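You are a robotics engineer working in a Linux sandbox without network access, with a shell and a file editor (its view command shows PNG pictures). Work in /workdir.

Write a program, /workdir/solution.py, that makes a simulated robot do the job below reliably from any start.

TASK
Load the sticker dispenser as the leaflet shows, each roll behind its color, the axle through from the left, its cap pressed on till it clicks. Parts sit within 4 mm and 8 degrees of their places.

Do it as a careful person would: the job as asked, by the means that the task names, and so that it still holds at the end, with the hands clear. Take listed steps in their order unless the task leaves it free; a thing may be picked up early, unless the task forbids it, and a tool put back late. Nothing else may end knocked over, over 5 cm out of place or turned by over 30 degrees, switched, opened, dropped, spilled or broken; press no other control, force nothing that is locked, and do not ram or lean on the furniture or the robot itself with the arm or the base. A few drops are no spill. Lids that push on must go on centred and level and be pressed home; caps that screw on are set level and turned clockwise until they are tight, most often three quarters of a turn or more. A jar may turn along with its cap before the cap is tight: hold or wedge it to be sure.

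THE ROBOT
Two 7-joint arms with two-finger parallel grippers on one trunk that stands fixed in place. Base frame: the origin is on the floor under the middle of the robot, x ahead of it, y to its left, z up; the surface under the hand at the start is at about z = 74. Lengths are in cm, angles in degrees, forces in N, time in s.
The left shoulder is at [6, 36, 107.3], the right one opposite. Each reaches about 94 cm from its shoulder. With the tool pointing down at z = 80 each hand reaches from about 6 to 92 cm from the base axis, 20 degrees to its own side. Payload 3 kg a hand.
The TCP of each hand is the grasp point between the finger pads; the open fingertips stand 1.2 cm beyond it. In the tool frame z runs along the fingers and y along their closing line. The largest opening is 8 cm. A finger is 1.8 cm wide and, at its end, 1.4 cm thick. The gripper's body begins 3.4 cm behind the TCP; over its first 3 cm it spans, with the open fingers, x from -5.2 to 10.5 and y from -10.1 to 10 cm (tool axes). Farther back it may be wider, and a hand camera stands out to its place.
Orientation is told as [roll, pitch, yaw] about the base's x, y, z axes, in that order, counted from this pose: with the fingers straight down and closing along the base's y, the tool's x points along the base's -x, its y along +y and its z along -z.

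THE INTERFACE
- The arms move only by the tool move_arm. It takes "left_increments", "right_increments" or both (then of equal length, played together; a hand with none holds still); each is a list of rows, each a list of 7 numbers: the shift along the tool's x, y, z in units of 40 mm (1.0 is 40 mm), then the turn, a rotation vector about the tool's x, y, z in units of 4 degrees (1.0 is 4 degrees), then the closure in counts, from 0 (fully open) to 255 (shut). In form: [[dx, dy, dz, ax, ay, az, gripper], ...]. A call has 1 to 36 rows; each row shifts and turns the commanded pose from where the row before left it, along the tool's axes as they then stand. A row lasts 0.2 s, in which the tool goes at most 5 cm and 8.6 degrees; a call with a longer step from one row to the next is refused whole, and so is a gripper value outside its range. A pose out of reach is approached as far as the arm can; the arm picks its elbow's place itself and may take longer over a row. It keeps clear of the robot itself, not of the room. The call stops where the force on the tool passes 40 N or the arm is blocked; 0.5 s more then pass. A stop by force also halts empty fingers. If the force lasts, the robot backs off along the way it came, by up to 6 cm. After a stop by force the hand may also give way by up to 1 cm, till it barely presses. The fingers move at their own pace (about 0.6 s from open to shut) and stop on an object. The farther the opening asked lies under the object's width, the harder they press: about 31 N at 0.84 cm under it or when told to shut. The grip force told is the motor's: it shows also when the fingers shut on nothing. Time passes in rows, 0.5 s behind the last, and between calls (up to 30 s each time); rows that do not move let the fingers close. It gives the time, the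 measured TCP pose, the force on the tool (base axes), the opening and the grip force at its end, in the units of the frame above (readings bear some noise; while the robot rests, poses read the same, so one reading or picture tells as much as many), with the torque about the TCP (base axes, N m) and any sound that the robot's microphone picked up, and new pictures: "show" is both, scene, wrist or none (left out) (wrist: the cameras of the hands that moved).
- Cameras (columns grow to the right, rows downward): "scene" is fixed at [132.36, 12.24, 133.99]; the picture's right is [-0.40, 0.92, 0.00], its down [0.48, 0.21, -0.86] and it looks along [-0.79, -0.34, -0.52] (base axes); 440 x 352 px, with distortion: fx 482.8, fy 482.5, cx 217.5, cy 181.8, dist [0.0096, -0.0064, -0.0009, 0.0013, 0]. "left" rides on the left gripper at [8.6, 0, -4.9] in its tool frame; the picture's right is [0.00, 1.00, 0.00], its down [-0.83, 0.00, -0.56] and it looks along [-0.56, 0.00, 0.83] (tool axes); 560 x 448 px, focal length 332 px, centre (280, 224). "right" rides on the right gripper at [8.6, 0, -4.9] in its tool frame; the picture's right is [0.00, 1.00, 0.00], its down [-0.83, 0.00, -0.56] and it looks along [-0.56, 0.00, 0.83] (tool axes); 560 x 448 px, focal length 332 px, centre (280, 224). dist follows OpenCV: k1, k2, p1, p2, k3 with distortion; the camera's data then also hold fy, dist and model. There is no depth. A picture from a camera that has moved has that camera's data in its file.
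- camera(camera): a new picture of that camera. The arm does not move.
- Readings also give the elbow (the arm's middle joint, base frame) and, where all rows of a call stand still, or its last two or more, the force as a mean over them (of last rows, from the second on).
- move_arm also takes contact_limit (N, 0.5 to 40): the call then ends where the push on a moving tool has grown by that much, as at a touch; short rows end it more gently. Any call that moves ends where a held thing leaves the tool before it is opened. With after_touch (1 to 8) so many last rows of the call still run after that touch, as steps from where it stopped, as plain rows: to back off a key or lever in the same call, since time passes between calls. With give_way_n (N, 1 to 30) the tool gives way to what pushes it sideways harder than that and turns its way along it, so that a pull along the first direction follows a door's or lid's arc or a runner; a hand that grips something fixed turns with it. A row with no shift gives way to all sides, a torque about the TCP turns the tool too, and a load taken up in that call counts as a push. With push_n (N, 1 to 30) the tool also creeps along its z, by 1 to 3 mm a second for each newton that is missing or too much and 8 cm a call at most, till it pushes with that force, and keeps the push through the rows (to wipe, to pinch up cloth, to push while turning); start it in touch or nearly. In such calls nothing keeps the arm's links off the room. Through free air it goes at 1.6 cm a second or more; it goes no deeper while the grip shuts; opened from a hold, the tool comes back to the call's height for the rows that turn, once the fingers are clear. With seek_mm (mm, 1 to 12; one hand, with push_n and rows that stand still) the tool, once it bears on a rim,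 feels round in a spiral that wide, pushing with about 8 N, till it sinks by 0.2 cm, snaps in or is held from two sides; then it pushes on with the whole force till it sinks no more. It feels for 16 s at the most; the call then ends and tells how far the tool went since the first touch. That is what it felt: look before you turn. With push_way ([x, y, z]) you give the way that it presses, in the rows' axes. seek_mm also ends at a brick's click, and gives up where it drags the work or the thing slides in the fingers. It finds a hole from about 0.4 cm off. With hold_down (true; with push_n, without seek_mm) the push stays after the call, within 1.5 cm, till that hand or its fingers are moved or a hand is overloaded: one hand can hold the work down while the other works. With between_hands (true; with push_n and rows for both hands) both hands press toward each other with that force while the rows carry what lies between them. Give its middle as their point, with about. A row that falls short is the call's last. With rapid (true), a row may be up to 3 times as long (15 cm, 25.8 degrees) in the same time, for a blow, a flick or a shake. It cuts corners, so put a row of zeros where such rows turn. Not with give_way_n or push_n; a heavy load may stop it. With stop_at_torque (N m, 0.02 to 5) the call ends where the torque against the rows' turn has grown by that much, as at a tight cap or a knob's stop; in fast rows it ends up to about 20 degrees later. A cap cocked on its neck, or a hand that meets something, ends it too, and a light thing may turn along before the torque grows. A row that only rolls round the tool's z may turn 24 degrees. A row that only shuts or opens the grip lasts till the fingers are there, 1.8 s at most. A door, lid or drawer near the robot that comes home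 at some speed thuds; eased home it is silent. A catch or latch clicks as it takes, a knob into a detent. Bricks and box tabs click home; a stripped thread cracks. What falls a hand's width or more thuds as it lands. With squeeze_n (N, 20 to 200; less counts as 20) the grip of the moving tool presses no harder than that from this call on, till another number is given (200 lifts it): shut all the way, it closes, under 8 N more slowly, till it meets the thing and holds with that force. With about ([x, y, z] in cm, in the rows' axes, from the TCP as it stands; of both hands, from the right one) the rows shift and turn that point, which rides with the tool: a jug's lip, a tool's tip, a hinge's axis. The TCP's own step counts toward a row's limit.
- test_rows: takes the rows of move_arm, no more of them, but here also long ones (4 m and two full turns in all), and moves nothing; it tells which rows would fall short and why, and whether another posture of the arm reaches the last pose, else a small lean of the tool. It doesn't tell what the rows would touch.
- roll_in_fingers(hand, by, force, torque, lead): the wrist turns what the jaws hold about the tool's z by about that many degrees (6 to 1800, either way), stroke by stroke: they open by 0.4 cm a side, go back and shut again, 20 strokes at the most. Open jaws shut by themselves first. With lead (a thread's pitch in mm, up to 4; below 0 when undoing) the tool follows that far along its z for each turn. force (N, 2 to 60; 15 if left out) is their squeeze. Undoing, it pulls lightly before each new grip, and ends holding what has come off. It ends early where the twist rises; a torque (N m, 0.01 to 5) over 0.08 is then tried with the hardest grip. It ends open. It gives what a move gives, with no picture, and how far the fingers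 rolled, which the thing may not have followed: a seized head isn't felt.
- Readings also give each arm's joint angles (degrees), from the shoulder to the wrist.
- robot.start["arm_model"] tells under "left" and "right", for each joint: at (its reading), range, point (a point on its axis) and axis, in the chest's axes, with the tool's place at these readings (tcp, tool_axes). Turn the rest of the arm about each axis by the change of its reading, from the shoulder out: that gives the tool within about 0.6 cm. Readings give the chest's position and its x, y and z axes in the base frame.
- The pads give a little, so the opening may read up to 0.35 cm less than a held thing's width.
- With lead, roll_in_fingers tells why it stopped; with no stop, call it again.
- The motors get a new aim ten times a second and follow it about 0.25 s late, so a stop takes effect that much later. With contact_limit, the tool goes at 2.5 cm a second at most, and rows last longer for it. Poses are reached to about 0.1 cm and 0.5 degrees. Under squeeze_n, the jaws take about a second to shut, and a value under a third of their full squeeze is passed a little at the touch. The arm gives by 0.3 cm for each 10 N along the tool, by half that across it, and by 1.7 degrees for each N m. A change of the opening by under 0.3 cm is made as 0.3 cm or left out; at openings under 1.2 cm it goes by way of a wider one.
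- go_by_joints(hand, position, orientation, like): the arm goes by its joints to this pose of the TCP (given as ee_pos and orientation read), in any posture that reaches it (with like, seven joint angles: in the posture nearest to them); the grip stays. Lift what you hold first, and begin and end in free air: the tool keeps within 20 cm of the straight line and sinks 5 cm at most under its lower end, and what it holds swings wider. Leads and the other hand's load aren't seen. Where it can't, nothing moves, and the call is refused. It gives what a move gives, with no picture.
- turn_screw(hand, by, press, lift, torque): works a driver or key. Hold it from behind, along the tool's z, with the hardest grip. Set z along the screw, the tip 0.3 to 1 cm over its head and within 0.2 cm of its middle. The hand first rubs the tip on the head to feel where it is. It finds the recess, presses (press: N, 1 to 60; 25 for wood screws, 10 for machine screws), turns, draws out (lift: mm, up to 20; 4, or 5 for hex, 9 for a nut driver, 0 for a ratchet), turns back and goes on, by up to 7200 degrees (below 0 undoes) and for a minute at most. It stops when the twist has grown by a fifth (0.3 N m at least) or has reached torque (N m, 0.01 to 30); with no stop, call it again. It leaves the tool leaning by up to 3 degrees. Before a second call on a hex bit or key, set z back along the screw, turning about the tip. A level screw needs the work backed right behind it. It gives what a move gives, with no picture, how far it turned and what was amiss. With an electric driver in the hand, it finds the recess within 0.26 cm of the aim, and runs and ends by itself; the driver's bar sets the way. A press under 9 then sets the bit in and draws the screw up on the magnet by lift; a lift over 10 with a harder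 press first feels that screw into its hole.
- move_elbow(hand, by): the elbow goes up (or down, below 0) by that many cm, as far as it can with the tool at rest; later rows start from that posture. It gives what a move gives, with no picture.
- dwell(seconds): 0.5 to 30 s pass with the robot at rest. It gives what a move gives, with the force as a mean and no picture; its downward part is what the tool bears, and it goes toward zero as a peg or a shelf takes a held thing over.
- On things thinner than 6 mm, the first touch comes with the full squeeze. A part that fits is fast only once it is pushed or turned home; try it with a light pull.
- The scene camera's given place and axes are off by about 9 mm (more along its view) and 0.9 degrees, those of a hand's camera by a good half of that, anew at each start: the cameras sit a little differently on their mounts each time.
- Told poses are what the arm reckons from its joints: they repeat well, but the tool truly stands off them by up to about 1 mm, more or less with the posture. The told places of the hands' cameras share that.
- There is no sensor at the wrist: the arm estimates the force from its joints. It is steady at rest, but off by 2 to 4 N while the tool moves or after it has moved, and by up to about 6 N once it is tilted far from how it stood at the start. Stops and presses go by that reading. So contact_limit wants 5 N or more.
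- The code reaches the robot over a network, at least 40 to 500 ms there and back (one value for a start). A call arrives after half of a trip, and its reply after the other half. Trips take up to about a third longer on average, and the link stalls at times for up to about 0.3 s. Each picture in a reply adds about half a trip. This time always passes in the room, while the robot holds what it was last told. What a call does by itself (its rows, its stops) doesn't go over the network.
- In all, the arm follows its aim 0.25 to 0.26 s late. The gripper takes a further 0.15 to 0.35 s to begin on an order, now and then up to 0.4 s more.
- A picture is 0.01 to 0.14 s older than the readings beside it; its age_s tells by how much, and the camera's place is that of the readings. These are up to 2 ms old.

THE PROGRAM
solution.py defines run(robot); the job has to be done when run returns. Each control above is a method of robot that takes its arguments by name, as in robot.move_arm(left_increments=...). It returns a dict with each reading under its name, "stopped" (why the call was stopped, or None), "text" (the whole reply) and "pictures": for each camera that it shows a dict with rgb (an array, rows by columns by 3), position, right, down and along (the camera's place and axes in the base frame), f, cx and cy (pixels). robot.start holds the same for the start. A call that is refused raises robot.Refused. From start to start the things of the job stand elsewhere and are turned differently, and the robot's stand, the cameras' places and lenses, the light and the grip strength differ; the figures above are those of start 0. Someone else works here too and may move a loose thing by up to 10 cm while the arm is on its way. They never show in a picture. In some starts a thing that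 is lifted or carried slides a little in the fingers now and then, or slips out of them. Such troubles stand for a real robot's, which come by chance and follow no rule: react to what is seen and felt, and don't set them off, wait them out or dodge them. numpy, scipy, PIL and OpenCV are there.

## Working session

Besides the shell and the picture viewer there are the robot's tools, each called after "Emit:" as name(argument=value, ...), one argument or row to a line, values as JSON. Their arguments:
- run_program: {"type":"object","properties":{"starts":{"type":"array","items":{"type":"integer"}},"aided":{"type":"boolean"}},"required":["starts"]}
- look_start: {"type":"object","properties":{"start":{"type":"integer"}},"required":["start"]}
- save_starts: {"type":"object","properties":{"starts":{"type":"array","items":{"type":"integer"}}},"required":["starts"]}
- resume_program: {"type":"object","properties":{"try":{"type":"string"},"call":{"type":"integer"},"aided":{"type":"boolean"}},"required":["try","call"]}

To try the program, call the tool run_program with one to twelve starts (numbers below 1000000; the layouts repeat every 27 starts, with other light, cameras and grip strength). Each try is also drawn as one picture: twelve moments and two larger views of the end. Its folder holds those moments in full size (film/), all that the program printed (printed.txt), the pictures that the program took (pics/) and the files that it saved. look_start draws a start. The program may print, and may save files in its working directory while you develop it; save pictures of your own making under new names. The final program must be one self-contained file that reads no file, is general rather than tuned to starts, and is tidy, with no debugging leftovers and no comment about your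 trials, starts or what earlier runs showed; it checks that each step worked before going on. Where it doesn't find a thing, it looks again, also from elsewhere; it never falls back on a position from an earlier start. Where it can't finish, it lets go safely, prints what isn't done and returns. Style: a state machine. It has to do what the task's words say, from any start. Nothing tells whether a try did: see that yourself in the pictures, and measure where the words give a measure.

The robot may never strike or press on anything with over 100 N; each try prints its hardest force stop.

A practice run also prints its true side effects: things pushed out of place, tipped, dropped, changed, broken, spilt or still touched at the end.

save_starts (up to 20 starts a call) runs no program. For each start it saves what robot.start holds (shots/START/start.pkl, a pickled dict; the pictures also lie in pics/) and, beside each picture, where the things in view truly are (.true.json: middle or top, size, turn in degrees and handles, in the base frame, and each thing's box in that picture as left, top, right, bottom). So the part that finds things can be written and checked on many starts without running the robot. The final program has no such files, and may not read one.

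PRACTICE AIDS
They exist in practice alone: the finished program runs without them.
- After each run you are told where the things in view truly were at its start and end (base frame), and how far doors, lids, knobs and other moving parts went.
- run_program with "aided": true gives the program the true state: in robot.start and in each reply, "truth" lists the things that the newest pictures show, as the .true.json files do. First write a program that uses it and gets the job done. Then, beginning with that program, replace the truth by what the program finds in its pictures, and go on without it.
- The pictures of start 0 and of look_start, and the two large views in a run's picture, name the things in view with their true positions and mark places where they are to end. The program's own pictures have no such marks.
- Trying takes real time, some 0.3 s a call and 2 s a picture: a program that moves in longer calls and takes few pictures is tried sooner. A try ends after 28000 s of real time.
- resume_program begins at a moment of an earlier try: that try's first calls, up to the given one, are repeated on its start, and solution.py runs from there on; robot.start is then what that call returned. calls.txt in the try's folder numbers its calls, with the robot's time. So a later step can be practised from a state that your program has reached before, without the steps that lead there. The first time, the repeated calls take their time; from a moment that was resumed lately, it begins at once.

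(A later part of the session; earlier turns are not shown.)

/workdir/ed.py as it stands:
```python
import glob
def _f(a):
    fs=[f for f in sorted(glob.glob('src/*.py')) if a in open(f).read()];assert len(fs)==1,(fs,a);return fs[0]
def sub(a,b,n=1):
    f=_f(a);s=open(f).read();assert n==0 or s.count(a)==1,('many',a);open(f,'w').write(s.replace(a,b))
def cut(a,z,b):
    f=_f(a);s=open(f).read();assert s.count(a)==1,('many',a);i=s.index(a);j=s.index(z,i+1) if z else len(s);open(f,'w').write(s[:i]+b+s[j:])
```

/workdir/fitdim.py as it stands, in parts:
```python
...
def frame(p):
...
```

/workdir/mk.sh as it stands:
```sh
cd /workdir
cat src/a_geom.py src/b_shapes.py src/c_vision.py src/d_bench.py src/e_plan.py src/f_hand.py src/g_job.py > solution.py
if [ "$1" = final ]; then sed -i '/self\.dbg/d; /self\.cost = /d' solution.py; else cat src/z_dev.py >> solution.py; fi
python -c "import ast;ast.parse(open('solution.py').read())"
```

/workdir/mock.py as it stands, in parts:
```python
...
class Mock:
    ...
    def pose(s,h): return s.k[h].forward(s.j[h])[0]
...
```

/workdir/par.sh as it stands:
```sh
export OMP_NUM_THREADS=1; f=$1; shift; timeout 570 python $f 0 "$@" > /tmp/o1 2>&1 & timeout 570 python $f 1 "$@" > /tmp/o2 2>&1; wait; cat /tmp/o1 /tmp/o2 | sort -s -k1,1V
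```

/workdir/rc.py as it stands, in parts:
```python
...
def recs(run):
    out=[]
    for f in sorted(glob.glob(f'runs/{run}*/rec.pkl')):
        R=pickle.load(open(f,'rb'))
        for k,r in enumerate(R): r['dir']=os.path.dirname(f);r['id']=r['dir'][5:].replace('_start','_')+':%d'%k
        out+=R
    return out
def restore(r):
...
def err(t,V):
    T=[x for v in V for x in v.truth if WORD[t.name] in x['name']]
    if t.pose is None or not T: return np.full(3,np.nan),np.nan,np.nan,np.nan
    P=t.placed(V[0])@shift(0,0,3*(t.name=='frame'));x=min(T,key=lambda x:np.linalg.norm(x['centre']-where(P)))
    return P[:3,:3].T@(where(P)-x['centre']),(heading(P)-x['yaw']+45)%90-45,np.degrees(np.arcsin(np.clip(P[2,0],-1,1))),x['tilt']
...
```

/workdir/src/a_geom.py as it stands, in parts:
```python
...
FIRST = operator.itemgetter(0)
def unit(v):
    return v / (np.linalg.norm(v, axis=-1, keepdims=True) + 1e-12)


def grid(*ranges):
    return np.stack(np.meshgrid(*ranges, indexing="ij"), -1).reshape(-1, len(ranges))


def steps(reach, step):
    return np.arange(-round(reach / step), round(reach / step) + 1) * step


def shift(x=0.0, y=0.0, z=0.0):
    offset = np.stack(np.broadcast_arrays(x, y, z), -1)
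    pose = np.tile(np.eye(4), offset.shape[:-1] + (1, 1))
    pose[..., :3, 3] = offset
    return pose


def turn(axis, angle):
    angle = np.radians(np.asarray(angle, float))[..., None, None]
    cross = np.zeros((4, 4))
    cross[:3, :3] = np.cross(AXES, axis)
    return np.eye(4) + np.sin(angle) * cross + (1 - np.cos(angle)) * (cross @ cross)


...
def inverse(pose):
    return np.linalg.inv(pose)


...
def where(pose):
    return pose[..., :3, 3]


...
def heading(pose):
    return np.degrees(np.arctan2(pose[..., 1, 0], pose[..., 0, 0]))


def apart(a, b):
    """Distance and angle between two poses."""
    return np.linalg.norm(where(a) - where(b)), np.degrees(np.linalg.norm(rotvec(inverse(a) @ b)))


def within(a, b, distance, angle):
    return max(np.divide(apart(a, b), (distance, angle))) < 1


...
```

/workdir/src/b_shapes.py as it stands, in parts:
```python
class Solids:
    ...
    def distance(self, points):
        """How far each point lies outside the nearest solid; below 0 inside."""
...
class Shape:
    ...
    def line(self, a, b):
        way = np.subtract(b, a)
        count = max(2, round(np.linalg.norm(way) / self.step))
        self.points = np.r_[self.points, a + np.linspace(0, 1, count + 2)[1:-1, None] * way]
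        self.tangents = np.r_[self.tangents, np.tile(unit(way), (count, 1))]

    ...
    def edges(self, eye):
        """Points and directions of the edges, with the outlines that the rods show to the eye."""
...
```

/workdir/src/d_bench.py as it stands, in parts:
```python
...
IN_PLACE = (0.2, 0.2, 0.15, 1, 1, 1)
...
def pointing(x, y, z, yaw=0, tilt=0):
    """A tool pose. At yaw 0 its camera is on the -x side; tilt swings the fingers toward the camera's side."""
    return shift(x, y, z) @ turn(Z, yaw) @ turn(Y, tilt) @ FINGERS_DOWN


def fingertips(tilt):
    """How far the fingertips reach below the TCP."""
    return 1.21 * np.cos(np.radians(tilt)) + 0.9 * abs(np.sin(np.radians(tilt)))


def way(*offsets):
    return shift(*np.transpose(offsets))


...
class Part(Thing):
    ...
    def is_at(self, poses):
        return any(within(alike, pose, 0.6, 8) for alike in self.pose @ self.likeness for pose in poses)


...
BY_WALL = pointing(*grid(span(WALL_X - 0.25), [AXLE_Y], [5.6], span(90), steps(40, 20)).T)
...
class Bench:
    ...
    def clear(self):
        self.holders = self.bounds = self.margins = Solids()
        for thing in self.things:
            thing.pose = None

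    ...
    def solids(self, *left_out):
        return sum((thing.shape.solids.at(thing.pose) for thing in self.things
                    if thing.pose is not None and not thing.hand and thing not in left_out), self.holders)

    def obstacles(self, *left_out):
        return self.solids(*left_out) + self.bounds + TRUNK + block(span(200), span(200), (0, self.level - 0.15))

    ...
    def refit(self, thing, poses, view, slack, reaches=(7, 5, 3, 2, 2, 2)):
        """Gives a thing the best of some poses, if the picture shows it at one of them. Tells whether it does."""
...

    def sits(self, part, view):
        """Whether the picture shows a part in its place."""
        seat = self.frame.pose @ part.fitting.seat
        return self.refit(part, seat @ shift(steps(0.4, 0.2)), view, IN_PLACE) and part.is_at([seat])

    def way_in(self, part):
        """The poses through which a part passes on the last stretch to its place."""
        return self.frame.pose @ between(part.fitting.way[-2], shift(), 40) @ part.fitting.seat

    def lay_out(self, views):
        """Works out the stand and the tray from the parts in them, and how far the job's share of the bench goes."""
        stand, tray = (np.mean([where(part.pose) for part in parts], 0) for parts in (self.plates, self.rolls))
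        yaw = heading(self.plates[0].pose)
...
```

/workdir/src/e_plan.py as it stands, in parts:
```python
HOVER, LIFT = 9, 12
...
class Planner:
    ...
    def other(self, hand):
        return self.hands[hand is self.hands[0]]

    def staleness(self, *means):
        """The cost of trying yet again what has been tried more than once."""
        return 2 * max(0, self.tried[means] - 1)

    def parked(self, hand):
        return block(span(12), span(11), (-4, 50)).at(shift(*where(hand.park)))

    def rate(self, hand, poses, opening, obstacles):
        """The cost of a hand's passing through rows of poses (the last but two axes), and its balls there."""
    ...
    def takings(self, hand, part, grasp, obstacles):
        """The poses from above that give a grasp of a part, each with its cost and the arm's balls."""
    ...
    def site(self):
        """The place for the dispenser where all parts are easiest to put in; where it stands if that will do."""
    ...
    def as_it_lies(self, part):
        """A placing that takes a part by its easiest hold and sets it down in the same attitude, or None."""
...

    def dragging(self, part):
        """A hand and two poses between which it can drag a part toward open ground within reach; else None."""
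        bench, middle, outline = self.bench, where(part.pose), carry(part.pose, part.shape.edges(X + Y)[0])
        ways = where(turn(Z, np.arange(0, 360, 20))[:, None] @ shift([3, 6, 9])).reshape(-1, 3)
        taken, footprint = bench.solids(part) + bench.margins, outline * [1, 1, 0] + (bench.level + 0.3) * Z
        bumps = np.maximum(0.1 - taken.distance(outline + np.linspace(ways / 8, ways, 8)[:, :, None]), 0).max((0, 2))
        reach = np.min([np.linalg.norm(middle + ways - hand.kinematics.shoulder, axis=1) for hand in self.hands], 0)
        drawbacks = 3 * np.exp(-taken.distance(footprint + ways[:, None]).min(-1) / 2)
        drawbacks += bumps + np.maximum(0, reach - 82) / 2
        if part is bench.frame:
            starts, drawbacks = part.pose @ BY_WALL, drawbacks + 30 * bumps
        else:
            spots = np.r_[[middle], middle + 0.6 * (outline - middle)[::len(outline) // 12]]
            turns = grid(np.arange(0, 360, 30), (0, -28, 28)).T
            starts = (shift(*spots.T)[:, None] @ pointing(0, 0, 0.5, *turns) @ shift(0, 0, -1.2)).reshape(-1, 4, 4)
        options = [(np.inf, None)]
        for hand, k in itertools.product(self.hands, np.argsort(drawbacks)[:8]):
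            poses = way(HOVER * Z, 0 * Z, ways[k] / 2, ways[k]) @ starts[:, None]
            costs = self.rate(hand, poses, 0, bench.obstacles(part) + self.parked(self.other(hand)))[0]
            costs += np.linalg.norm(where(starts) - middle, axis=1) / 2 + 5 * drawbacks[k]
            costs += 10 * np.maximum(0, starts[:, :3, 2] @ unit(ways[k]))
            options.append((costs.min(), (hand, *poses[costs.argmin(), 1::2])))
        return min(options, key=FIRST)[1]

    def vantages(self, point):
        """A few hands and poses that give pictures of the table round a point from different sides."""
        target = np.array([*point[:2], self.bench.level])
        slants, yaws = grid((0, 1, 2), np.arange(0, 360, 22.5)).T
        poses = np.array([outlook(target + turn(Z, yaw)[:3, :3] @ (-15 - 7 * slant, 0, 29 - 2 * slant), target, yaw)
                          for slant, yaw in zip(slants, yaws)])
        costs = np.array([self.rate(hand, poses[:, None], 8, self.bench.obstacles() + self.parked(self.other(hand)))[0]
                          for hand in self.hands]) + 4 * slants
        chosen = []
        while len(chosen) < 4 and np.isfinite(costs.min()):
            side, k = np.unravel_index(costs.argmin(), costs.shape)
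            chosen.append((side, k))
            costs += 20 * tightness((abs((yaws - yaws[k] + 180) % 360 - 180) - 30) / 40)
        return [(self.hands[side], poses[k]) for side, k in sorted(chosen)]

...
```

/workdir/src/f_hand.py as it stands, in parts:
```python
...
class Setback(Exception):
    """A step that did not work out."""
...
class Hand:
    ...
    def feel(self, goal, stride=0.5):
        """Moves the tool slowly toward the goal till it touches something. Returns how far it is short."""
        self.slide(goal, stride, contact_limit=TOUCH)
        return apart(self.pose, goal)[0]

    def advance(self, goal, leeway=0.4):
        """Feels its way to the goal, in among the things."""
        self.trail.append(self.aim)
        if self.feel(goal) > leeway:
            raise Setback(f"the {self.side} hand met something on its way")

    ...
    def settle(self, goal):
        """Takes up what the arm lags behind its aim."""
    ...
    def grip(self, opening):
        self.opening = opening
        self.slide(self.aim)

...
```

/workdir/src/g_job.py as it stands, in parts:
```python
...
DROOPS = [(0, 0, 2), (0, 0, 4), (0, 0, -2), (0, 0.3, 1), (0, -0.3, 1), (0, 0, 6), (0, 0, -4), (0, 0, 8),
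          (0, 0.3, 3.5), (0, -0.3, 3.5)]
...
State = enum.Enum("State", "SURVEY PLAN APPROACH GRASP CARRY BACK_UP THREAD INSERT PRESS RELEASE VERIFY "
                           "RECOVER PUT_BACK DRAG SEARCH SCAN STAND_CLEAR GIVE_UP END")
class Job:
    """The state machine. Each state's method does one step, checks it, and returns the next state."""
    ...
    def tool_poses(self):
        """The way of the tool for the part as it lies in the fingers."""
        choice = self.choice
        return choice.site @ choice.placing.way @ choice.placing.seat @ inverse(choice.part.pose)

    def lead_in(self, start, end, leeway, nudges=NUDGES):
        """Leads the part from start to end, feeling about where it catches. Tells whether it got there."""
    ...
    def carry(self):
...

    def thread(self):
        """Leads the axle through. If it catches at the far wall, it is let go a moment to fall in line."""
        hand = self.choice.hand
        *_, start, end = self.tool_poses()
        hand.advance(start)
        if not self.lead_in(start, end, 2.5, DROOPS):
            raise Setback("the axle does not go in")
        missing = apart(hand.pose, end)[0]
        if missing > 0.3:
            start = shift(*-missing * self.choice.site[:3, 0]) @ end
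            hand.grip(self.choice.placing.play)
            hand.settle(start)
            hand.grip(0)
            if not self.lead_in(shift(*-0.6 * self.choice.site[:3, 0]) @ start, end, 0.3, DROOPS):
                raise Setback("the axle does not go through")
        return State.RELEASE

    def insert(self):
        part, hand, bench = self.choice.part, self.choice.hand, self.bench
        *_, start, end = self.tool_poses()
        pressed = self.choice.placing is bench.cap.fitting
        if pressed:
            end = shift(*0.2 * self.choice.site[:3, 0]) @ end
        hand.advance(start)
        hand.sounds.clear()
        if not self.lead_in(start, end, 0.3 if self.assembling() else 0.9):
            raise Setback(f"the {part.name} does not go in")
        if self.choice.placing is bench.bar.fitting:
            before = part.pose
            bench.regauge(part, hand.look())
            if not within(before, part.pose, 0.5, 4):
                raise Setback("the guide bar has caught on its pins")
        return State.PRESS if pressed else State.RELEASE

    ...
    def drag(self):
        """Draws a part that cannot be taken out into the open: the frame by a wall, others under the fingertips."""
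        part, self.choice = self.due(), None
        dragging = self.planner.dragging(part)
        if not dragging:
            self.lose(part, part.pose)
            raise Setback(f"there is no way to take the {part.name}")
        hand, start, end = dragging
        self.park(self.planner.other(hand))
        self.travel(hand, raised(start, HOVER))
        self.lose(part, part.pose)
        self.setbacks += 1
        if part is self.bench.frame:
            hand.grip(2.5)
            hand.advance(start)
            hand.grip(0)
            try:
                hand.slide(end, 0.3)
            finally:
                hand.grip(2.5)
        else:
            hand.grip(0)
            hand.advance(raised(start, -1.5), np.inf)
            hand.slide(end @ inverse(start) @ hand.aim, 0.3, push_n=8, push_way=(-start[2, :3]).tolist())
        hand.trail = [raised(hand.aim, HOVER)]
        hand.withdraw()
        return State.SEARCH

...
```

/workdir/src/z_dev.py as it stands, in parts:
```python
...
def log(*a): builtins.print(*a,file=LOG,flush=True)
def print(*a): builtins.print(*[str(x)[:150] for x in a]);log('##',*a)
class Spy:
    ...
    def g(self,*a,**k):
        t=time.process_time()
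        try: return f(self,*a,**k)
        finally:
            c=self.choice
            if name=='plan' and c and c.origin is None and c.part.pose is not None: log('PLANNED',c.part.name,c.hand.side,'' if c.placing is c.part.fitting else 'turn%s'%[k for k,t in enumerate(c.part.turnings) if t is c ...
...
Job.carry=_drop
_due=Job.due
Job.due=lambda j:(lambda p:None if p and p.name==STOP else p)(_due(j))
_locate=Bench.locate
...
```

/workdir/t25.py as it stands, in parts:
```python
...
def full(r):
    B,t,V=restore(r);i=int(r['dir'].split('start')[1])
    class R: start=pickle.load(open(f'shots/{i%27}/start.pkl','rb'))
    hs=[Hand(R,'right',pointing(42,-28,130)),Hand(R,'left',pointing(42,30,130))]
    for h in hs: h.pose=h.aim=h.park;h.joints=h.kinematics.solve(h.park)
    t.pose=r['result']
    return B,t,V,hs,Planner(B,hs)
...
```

View /workdir/v/a.png

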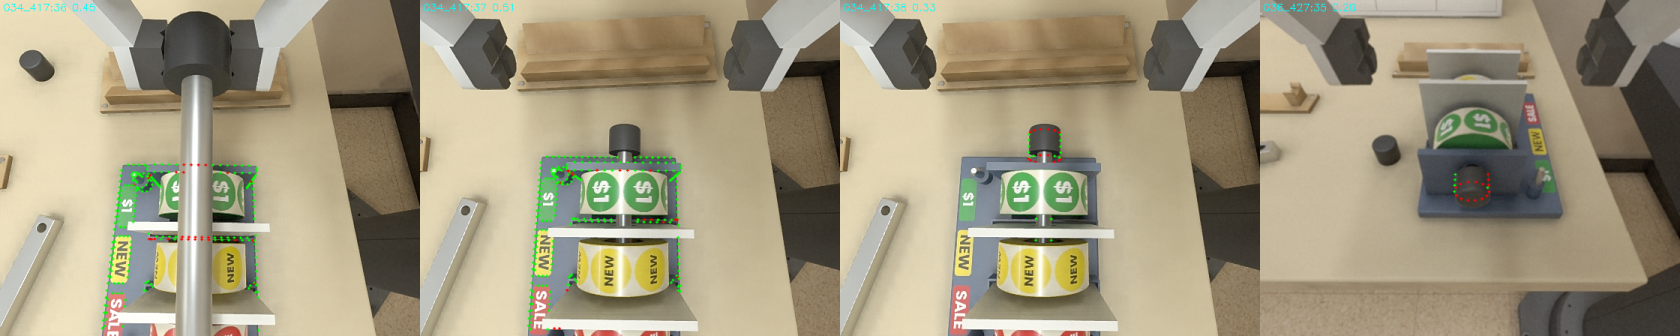

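```bash
cd /workdir && cat > q.py <<'E'
from ed import *
cut('''    def sits(self, part, view):''','''    def way_in(self''','''    def sits(self, part, view):
        """Whether the picture shows a part in its place, rather than caught on its way there."""
        *short, seat = self.way_in(part)
        short = np.array([pose for pose in short if not within(pose, seat, 0.7, 1)])
        askew = shift(steps(0.6, 0.2))[:, None] @ turn(Y, steps(8 * (part is self.bar), 4))
        verdicts = []
        for poses, handicap in ((short[:, None, None] @ askew, 0.03), (seat @ shift(steps(0.4, 0.2)), 0)):
            shown = self.refit(part, poses.reshape(-1, 4, 4), view, IN_PLACE)
            verdicts.append((part.mark - handicap, shown and part.is_at([seat])))
        return max(verdicts)[1]

''')
cut('''    def thread(self):''','''    def insert(self):''','''    def thread(self):
        """Leads the axle through and home. If it catches at the far wall, it is let go a moment to fall in line."""
        hand, onward = self.choice.hand, self.choice.site[:3, 0]
        *_, start, end = self.tool_poses()
        hand.advance(start)
        if not self.lead_in(start, end, 2.5, DROOPS):
            raise Setback("the axle does not go in")
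        missing = apart(hand.pose, end)[0]
        if missing > 0.3:
            start = shift(*-missing * onward) @ end
            hand.grip(self.choice.placing.play)
            hand.settle(start)
            hand.grip(0)
            if not self.lead_in(shift(*-0.6 * onward) @ start, end, 0.3, DROOPS):
                raise Setback("the axle does not go through")
        hand.feel(shift(*1.5 * onward) @ hand.aim, 0.15)
        return State.RELEASE

''')
E
python q.py; cat t25.py | head -30
cat > t49.py <<'E'
from rc import *
half=int(sys.argv[1])
R=[r for run in ('033','034','036','031') for r in recs(run) if r['state']=='verify' and r.get('slack')==IN_PLACE and any(w in r['name'] for w in sys.argv[2:])]
t=time.process_time()
for r in R[half::2]:
    B,p,V=restore(r);v=V[0];p.pose=B.frame.pose@p.fitting.seat;e0=err(p,V)[0]
    if not B.sits(p,v) or np.linalg.norm(e0)>.55: print(r['id'],p.name,B.sits(p,v),'%.2f'%p.mark,'true',e0.round(1))
print('n',len(R[half::2]),time.process_time()-t)
E
sh par.sh t49.py bar axle cap plate roll
```

```text
from rc import *
exec(open('src/f_hand.py').read())
def full(r):
    B,t,V=restore(r);i=int(r['dir'].split('start')[1])
    class R: start=pickle.load(open(f'shots/{i%27}/start.pkl','rb'))
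    hs=[Hand(R,'right',pointing(42,-28,130)),Hand(R,'left',pointing(42,30,130))]
    for h in hs: h.pose=h.aim=h.park;h.joints=h.kinematics.solve(h.park)
    t.pose=r['result']
    return B,t,V,hs,Planner(B,hs)
if __name__=='__main__':
    B,t,V,hs,PL=full(recs('023_start141')[25])
    c=PL.choose(t,t.fitting,B.frame.pose[None]);g=lookout(raised(c.pick,HOVER));print(c.pick,g,c.hand.kinematics.solve(g),c.hand.kinematics.solve(c.pick),c.hand.kinematics.low,c.hand.kinematics.high)
    h=c.hand;h.joints=np.array([41, 6, -3, 129, -6, 40, -137.]);h.pose=h.aim=h.kinematics.forward(h.joints)[0]
    print(len(list(PL.routes(h,g))))
031_179:36 axle True 0.46 true [0.7 0.  0.1]
034_417:38 axle False 0.33 true [ 1.  -0.   0.1]
036_414:44 guide bar False 0.38 true [-0.4  0.1 -1.7]
036_427:52 guide bar False 0.36 true [-0.4 -0.  -1.7]
n 158 24.884904625
n 157 23.836686847
```

```bash
cd /workdir && cat > t50.py <<'E'
from t25 import *
B,t,V,hs,PL=full(recs('036_start414')[45]);P=t.pose
seat=B.frame.pose@t.fitting.seat
for nm,pose in(('top',P),('top+y',seat@shift(0,.3,1.7)),('tilt',seat@shift(0,0,.85)@turn(Y,8)),('half',seat@shift(0,0,.8)),('yaw',seat@shift(0,.2,1.7)@turn(Z,2))):
  t.pose=pose
  for op in (3.4,2.6,2.2,2.0,1.8):
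    print(nm,op,[[round(float(min([c for _,c,_,_ in PL.takings(h,t,g._replace(opening=op),B.obstacles(t))],default=np.inf)),1) for g in t.fitting.grasps[:3]] for h in hs])
  c=PL.as_it_lies(t);print(' as it lies',c and c.grasps[0].pose[:3].round(1).tolist())
E
python t50.py; sed -n '356,376p' runs/036_start414/log.txt | cut -c1-150
```

```text
top 3.4 [[inf, inf, inf], [inf, inf, inf]]
top 2.6 [[inf, inf, inf], [inf, inf, inf]]
top 2.2 [[inf, inf, inf], [inf, inf, inf]]
top 2.0 [[inf, inf, inf], [inf, inf, inf]]
top 1.8 [[inf, inf, inf], [inf, inf, inf]]
 as it lies None
top+y 3.4 [[inf, inf, inf], [inf, inf, inf]]
top+y 2.6 [[inf, inf, inf], [inf, inf, inf]]
top+y 2.2 [[inf, inf, inf], [inf, inf, inf]]
top+y 2.0 [[inf, inf, inf], [inf, inf, inf]]
top+y 1.8 [[inf, inf, inf], [inf, inf, inf]]
 as it lies None
tilt 3.4 [[inf, inf, inf], [inf, inf, inf]]
tilt 2.6 [[inf, inf, inf], [inf, inf, inf]]
tilt 2.2 [[inf, inf, inf], [inf, inf, inf]]
tilt 2.0 [[inf, inf, inf], [inf, inf, inf]]
tilt 1.8 [[inf, inf, inf], [inf, inf, inf]]
 as it lies None
half 3.4 [[inf, inf, inf], [inf, inf, inf]]
half 2.6 [[inf, inf, inf], [inf, inf, inf]]
half 2.2 [[inf, inf, inf], [inf, inf, inf]]
half 2.0 [[inf, inf, inf], [inf, inf, inf]]
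half 1.8 [[inf, inf, inf], [inf, inf, inf]]
 as it lies None
yaw 3.4 [[inf, inf, inf], [inf, inf, inf]]
yaw 2.6 [[inf, inf, inf], [inf, inf, inf]]
yaw 2.2 [[inf, inf, inf], [inf, inf, inf]]
yaw 2.0 [[inf, inf, inf], [inf, inf, inf]]
yaw 1.8 [[inf, inf, inf], [inf, inf, inf]]
 as it lies None
LOCATE 45 guide bar 4 0.67 [0.54, 0.26, 0.24, 0.09, 0.23, 0.08, 0.67, [0.73, 0.66]] err [ 0.01 -0.02  0.02] yaw 0.1 tilt 0.1/0 [34.38 -6.11 79.02]
SEARCH
PLAN
DRAG
  299 go l 581.5 [41.95, 30.02, 130.01] F [0.2, -0.5, -1.3] g 7.96 [9, -32, 0, 116, 0, 96, 10]  
  301 go r 585.5 [33.46, -5.67, 89.14] F [-0.5, -1.5, -1.9] g 8.0 [52, -2, 2, 153, -50, 37, -53]  
  303 mo r 588.9 [33.47, -5.62, 89.15] F [0.7, -0.6, -2.5] g 0.0   
  304 mo r 593.5 [33.57, -5.59, 81.08] F [0.4, 0.5, -0.8] g 0.0  row 18 (right hand): TOUCH, as far along as the tool got 
  305 mo r 598.6 [29.33, -2.15, 75.61] F [10.4, -10.3, 13.5] g 0.0   
  306 mo r 600.7 [28.97, -1.89, 84.23] F [1.9, 0.2, -2.2] g 0.0   
SEARCH
  307 go r 602.9 [37.07, -12.66, 97.08] F [-0.5, 0.8, -0.4] g 0.0 [39, -18, 0, 154, -9, 46, -67]  
  309 mo r 605.9 [37.08, -12.67, 97.08] F [-0.2, 0.4, -1.0] g 8.0   
  311 go r 609.6 [40.91, -3.44, 97.06] F [0.9, -0.7, -0.6] g 8.0 [48, -6, -5, 144, -5, 36, -155]  
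  314 go r 618.4 [29.41, -1.11, 97.1] F [0.6, 1.0, -0.4] g 8.0 [51, -14, 3, 150, 11, 42, 91]  
  317 go r 623.4 [42.0, -28.02, 130.05] F [0.8, -1.6, -1.3] g 8.0 [12, -31, 0, 115, 0, 96, 12]  
  319 go l 627.5 [27.83, -8.79, 97.1] F [1.1, 0.4, -1.6] g 7.96 [56, 0, 6, 135, 10, 46, 78]  
LOCATE 46 guide bar 4 0.66 [0.32, 0.28, 0.16, 0.11, 0.15, 0.12, 0.66, [0.75, 0.66]] err [ 0.03 -0.06  0.03] yaw -0.4 tilt 0.3/0 [34.54 -5.73 77.33]
SEARCH
PLAN
STAND_CLEAR
```

```bash
cd /workdir && cat > q.py <<'E'
from ed import *
cut('''    def dragging(self, part):''','''    def vantages(self''','''    def ways_out(self, part, outline):
        """The best few shifts, with their drawbacks, that bring a part toward open ground within reach."""
        bench, middle = self.bench, where(part.pose)
        ways = where(turn(Z, np.arange(0, 360, 20))[:, None] @ shift([3, 6, 9])).reshape(-1, 3)
        taken, footprint = bench.solids(part) + bench.margins, outline * [1, 1, 0] + (bench.level + 0.3) * Z
        bumps = np.maximum(0.1 - taken.distance(outline + np.linspace(ways / 8, ways, 8)[:, :, None]), 0).max((0, 2))
        reach = np.min([np.linalg.norm(middle + ways - hand.kinematics.shoulder, axis=1) for hand in self.hands], 0)
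        drawbacks = 3 * np.exp(-taken.distance(footprint + ways[:, None]).min(-1) / 2)
        drawbacks += bumps * (30 if part is bench.frame else 1) + np.maximum(0, reach - 82) / 2
        return [(ways[k], drawbacks[k]) for k in np.argsort(drawbacks)[:8]]

    def dragging(self, part):
        """A hand and two poses between which it can drag a part: in, if it is nearly in, else out. Or None."""
        bench, middle, outline = self.bench, where(part.pose), carry(part.pose, part.shape.edges(X + Y)[0])
        ways, options = self.ways_out(part, outline), [(np.inf, None)]
        if part is bench.frame:
            starts = part.pose @ BY_WALL
        else:
            spots = np.r_[[middle], middle + 0.6 * (outline - middle)[::len(outline) // 12]]
            turns = grid(np.arange(0, 360, 30), (0, -28, 28)).T
            starts = (shift(*spots.T)[:, None] @ pointing(0, 0, 0.5, *turns) @ shift(0, 0, -1.2)).reshape(-1, 4, 4)
            if part.is_at(bench.way_in(part)) and not self.staleness(part):
                ways = [(1.6 * (where(bench.way_in(part)[-1]) - middle) * [1, 1, 0], 0)]
                self.tried[part,] += 1
        for hand, (by, drawback) in itertools.product(self.hands, ways):
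            poses = way(HOVER * Z, 0 * Z, by / 2, by) @ starts[:, None]
            costs = self.rate(hand, poses, 0, bench.obstacles(part) + self.parked(self.other(hand)))[0]
            costs += np.linalg.norm(where(starts) - middle, axis=1) / 2 + 5 * drawback
            costs += 10 * np.maximum(0, starts[:, :3, 2] @ unit(by))
            options.append((costs.min(), (hand, *poses[costs.argmin(), 1::2])))
        return min(options, key=FIRST)[1]

''')
sub('''"""Draws a part that cannot be taken out into the open: the frame by a wall, others under the fingertips."""''','''"""Draws along a part that cannot be taken: the frame by a wall, others under the fingertips."""''')
sub('''_due=Job.due
''','''_insert=Job.insert;SKEW=True
def _skew(job):
    c=job.choice;b=job.bench.bar
    if SKEW and c.placing is b.fitting and 'skewed' not in LAST:
        LAST['skewed']=1;rng=LAST['rng'];a=rng.uniform(0,6.3);d=shift(.42*np.cos(a),.36*np.sin(a),-.5)@turn(Z,rng.uniform(-1.5,1.5));log('## SKEW',where(d),heading(d))
        b.pose=b.pose@d;doubt,b.doubt=b.doubt,None
        try: return _insert(job)
        finally: b.doubt=doubt
    return _insert(job)
Job.insert=_skew
_due=Job.due
''')
E
python q.py; sh mk.sh; cat >> t50.py <<'E'
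for pose in (P,seat@shift(0,.3,1.7),seat@shift(0,-.35,1.7),seat@shift(0,0,.85)@turn(Y,8)):
  t.pose=pose;PL.tried.clear();h,a,b=PL.dragging(t);print(h.side,(inverse(seat)@a)[:3].round(2).tolist(),where(inverse(seat)@b))
E
python t50.py | tail -4
```

```text
right [[0.37, 0.91, 0.2, 0.03], [0.8, -0.42, 0.43, -1.06], [0.47, -0.0, -0.88, 2.87]] [-0.62 -0.87  2.87]
left [[-0.08, 1.0, -0.04, -0.1], [0.88, 0.09, 0.47, -0.68], [0.47, -0.0, -0.88, 2.84]] [-0.1  -1.16  2.84]
left [[-1.0, -0.09, -0.0, 0.0], [-0.09, 1.0, -0.0, -0.35], [0.0, -0.0, -1.0, 3.4]] [0.   0.21 3.4 ]
left [[-0.09, 1.0, -0.0, 0.49], [1.0, 0.09, -0.0, -0.42], [-0.0, -0.0, -1.0, 2.9]] [ 0.49 -0.42  2.9 ]
```

Emit:
run_program(
  starts=[427,414,434,435,436,437],
  aided=true,
)

```text
start 427: the program ran to its end; ended at 844 s after 439 calls; force stops 1, the hardest at 40 N; side effects: none; picture: runs/037_start427/film.png
truly, at the start (base frame, cm): dispenser frame middle [60.9, -24.8, 77.0], turned 93.0 degrees; green sticker roll middle [35.3, -22.7, 77.7], turned -30.0 degrees; yellow sticker roll middle [47.2, -21.6, 77.7], turned -30.0 degrees; red sticker roll middle [41.3, -22.2, 77.7], turned -29.0 degrees; spacer plate middle [79.6, -10.7, 78.3], turned -175.0 degrees; spacer plate middle [75.2, -11.1, 78.3], turned -175.0 degrees; dispenser axle middle [62.4, -11.6, 76.3], turned -85.0 degrees; guide bar middle [62.8, -2.3, 74.7], turned 22.0 degrees; axle cap middle [46.5, -5.6, 75.0], turned 124.0 degrees; leaflet middle [58.4, -45.4, 87.3], turned -175.0 degrees
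truly, at the end (base frame, cm): dispenser frame middle [37.5, -7.3, 77.0], turned -85.0 degrees; green sticker roll middle [38.5, -3.1, 78.3], turned -175.0 degrees; yellow sticker roll middle [38.9, -7.2, 78.4], turned 5.0 degrees; red sticker roll middle [39.2, -11.1, 78.3], turned -175.0 degrees; spacer plate middle [38.7, -5.2, 78.9], turned 95.0 degrees; spacer plate middle [39.0, -9.1, 78.9], turned -84.0 degrees; dispenser axle middle [38.8, -7.0, 78.3], turned 5.0 degrees; guide bar middle [31.0, -5.8, 74.7], turned -84.0 degrees; axle cap middle [39.5, -14.3, 78.3], turned -175.0 degrees
Setback in GRASP: stopped in row 6 (right hand): the held thing left the tool; the commanded pose is now the measured one
Setback in VERIFY: the guide bar is not to be seen in its place
Setback in GRASP: the right hand met something on its way
Setback in DRAG: stopped in row 20 (left hand): the force on the tool passed its limit at 40 N (the readings are from after the stop); the commanded p
Not in place: guide bar

start 414: the program ran to its end; ended at 675 s after 340 calls; force stops 1, the hardest at 41 N; side effects: none; picture: runs/037_start414/film.png
truly, at the start (base frame, cm): dispenser frame middle [75.2, -26.0, 77.0], turned -92.0 degrees; green sticker roll middle [33.3, -21.4, 77.7], turned -34.0 degrees; yellow sticker roll middle [45.3, -21.1, 77.7], turned -34.0 degrees; red sticker roll middle [39.3, -21.2, 77.7], turned -33.0 degrees; spacer plate middle [78.4, -12.5, 78.3], turned -179.0 degrees; spacer plate middle [73.9, -12.6, 78.3], turned -179.0 degrees; dispenser axle middle [61.1, -12.2, 76.3], turned -89.0 degrees; guide bar middle [87.1, -8.5, 74.7], turned -19.0 degrees; axle cap middle [46.4, -12.7, 75.0], turned -44.0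 degrees; leaflet middle [64.8, -46.9, 87.3], turned -179.0 degrees
truly, at the end (base frame, cm): dispenser frame middle [37.9, -6.3, 77.0], turned -95.0 degrees; green sticker roll middle [39.6, -2.4, 78.4], turned -5.0 degrees; yellow sticker roll middle [39.3, -6.6, 78.3], turned -5.0 degrees; red sticker roll middle [39.0, -10.4, 78.3], turned -5.0 degrees; spacer plate middle [39.5, -4.4, 78.9], turned -95.0 degrees; spacer plate middle [39.1, -8.4, 78.9], turned -95.0 degrees; dispenser axle middle [39.3, -6.2, 78.3], turned -5.0 degrees; guide bar middle [34.6, -6.0, 77.3], turned -95.0 degrees; axle cap middle [38.7, -13.5, 78.3], turned -5.0 degrees
Setback in RELEASE: stopped in row 1 (right hand): the force on the tool passed its limit at 41 N (the readings are from after the stop); the commande
Setback in VERIFY: the guide bar is not to be seen in its place
The dispenser is loaded.

start 434: the program ran to its end; ended at 545 s after 323 calls; force stops 0; side effects: none; picture: runs/037_start434/film.png
truly, at the start (base frame, cm): dispenser frame middle [60.1, -23.1, 77.0], turned -7.0 degrees; green sticker roll middle [28.4, -16.7, 77.7], turned -39.0 degrees; yellow sticker roll middle [40.4, -17.5, 77.7], turned -39.0 degrees; red sticker roll middle [34.4, -17.1, 77.7], turned -38.0 degrees; spacer plate middle [74.1, -11.9, 78.3], turned 176.0 degrees; spacer plate middle [69.7, -11.6, 78.3], turned 176.0 degrees; dispenser axle middle [56.9, -10.1, 76.3], turned -94.0 degrees; guide bar middle [62.8, -1.5, 74.7], turned 45.0 degrees; axle cap middle [47.9, -1.4, 75.0], turned 12.0 degrees; leaflet middle [55.8, -41.2, 87.3], turned 174.0 degrees
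truly, at the end (base frame, cm): dispenser frame middle [53.4, -20.4, 77.0], turned -20.0 degrees; green sticker roll middle [50.1, -17.6, 78.4], turned -110.0 degrees; yellow sticker roll middle [54.0, -19.1, 78.4], turned 70.0 degrees; red sticker roll middle [57.6, -20.4, 78.3], turned -110.0 degrees; spacer plate middle [52.0, -18.3, 78.9], turned 160.0 degrees; spacer plate middle [55.7, -19.7, 78.9], turned 160.0 degrees; dispenser axle middle [53.7, -19.0, 78.3], turned 70.0 degrees; guide bar middle [52.2, -23.5, 77.3], turned -20.0 degrees; axle cap middle [60.6, -21.5, 78.3], turned -110.0 degrees
Setback in GRASP: the right hand met something on its way
The dispenser is loaded.

start 435: the program ran to its end; ended at 771 s after 422 calls; force stops 1, the hardest at 40 N; side effects: none; picture: runs/037_start435/film.png
truly, at the start (base frame, cm): dispenser frame middle [63.8, -25.5, 77.0], turned -168.0 degrees; green sticker roll middle [30.8, -18.8, 77.7], turned -38.0 degrees; yellow sticker roll middle [42.8, -19.5, 77.7], turned -39.0 degrees; red sticker roll middle [36.8, -19.1, 77.7], turned -37.0 degrees; spacer plate middle [76.4, -13.6, 78.3], turned 176.0 degrees; spacer plate middle [72.0, -13.3, 78.3], turned 176.0 degrees; dispenser axle middle [59.2, -11.9, 76.3], turned -94.0 degrees; guide bar middle [65.0, -0.4, 74.7], turned 153.0 degrees; axle cap middle [39.4, -12.6, 75.0], turned 100.0 degrees; leaflet middle [55.7, -46.6, 87.3], turned 177.0 degrees; cherry lip balm middle [103.0, -1.4, 80.6], turned 176.0 degrees; cherry lip balm middle [102.6, -7.4, 80.6], turned 176.0 degrees; apricot lip balm middle [102.3, -13.4, 80.6], turned 176.0 degrees
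truly, at the end (base frame, cm): dispenser frame middle [56.6, -24.0, 77.0], turned -45.0 degrees; green sticker roll middle [54.8, -20.2, 78.3], turned -135.0 degrees; yellow sticker roll middle [57.6, -23.0, 78.4], turned -135.0 degrees; red sticker roll middle [60.4, -25.8, 78.3], turned 45.0 degrees; spacer plate middle [59.0, -24.5, 78.9], turned 135.0 degrees; spacer plate middle [56.2, -21.7, 78.9], turned -45.0 degrees; dispenser axle middle [57.5, -22.9, 78.3], turned 45.0 degrees; guide bar middle [49.7, -29.6, 74.7], turned 133.0 degrees; axle cap middle [62.7, -28.1, 78.3], turned -135.0 degrees
Setback in GRASP: the cap is not in the fingers
Setback in VERIFY: the guide bar is not to be seen in its place
Setback in DRAG: stopped in row 18 (right hand): the force on the tool passed its limit at 40 N (the readings are from after the stop); the commanded 
Not in place: guide bar

start 436: the program ran to its end; ended at 477 s after 302 calls; force stops 0; side effects: none; picture: runs/037_start436/film.png
truly, at the start (base frame, cm): dispenser frame middle [55.5, -35.4, 77.0], turned -19.0 degrees; green sticker roll middle [32.1, -25.9, 77.7], turned -41.0 degrees; yellow sticker roll middle [44.0, -27.3, 77.7], turned -42.0 degrees; red sticker roll middle [38.0, -26.6, 77.7], turned -40.0 degrees; spacer plate middle [77.9, -23.2, 78.3], turned 173.0 degrees; spacer plate middle [73.5, -22.7, 78.3], turned 173.0 degrees; dispenser axle middle [60.8, -20.6, 76.3], turned -97.0 degrees; guide bar middle [76.1, -39.8, 74.7], turned -14.0 degrees; axle cap middle [55.2, -10.9, 75.0], turned 111.0 degrees; leaflet middle [51.2, -54.1, 87.3], turned 175.0 degrees
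truly, at the end (base frame, cm): dispenser frame middle [45.7, -11.7, 77.0], turned 105.0 degrees; green sticker roll middle [45.5, -16.1, 78.3], turned 15.0 degrees; yellow sticker roll middle [44.4, -12.2, 78.3], turned 15.0 degrees; red sticker roll middle [43.2, -8.2, 78.4], turned -165.0 degrees; spacer plate middle [44.8, -14.1, 78.9], turned 106.0 degrees; spacer plate middle [43.8, -10.2, 78.9], turned 105.0 degrees; dispenser axle middle [44.4, -12.3, 78.3], turned -165.0 degrees; guide bar middle [48.9, -10.9, 77.3], turned 105.0 degrees; axle cap middle [42.4, -5.3, 78.3], turned 15.0 degrees
The dispenser is loaded.

start 437: the program ran to its end; ended at 666 s after 386 calls; force stops 0; side effects: none; picture: runs/037_start437/film.png
truly, at the start (base frame, cm): dispenser frame middle [62.1, -21.3, 77.0], turned -113.0 degrees; green sticker roll middle [38.9, -15.7, 77.7], turned -38.0 degrees; yellow sticker roll middle [50.9, -16.4, 77.7], turned -38.0 degrees; red sticker roll middle [44.9, -16.0, 77.7], turned -37.0 degrees; spacer plate middle [84.5, -10.4, 78.3], turned 177.0 degrees; spacer plate middle [80.1, -10.1, 78.3], turned 177.0 degrees; dispenser axle middle [67.3, -8.8, 76.3], turned -93.0 degrees; guide bar middle [60.3, 1.3, 74.7], turned -128.0 degrees; axle cap middle [53.2, -7.7, 75.0], turned 167.0 degrees; leaflet middle [68.5, -45.2, 87.3], turned 176.0 degrees
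truly, at the end (base frame, cm): dispenser frame middle [43.8, -0.9, 77.0], turned 100.0 degrees; green sticker roll middle [43.1, -5.2, 78.4], turned 10.0 degrees; yellow sticker roll middle [42.4, -1.1, 78.3], turned -170.0 degrees; red sticker roll middle [41.6, 2.9, 78.4], turned 10.0 degrees; spacer plate middle [42.0, 0.8, 78.9], turned 100.0 degrees; spacer plate middle [42.7, -3.1, 78.9], turned 100.0 degrees; dispenser axle middle [42.4, -1.3, 78.3], turned -170.0 degrees; guide bar middle [47.1, -0.3, 77.3], turned -80.0 degrees; axle cap middle [41.1, 5.9, 78.3], turned 10.0 degrees
Setback in GRASP: the right hand met something on its way
Setback in VERIFY: the guide bar is not to be seen in its place
The dispenser is loaded.
```

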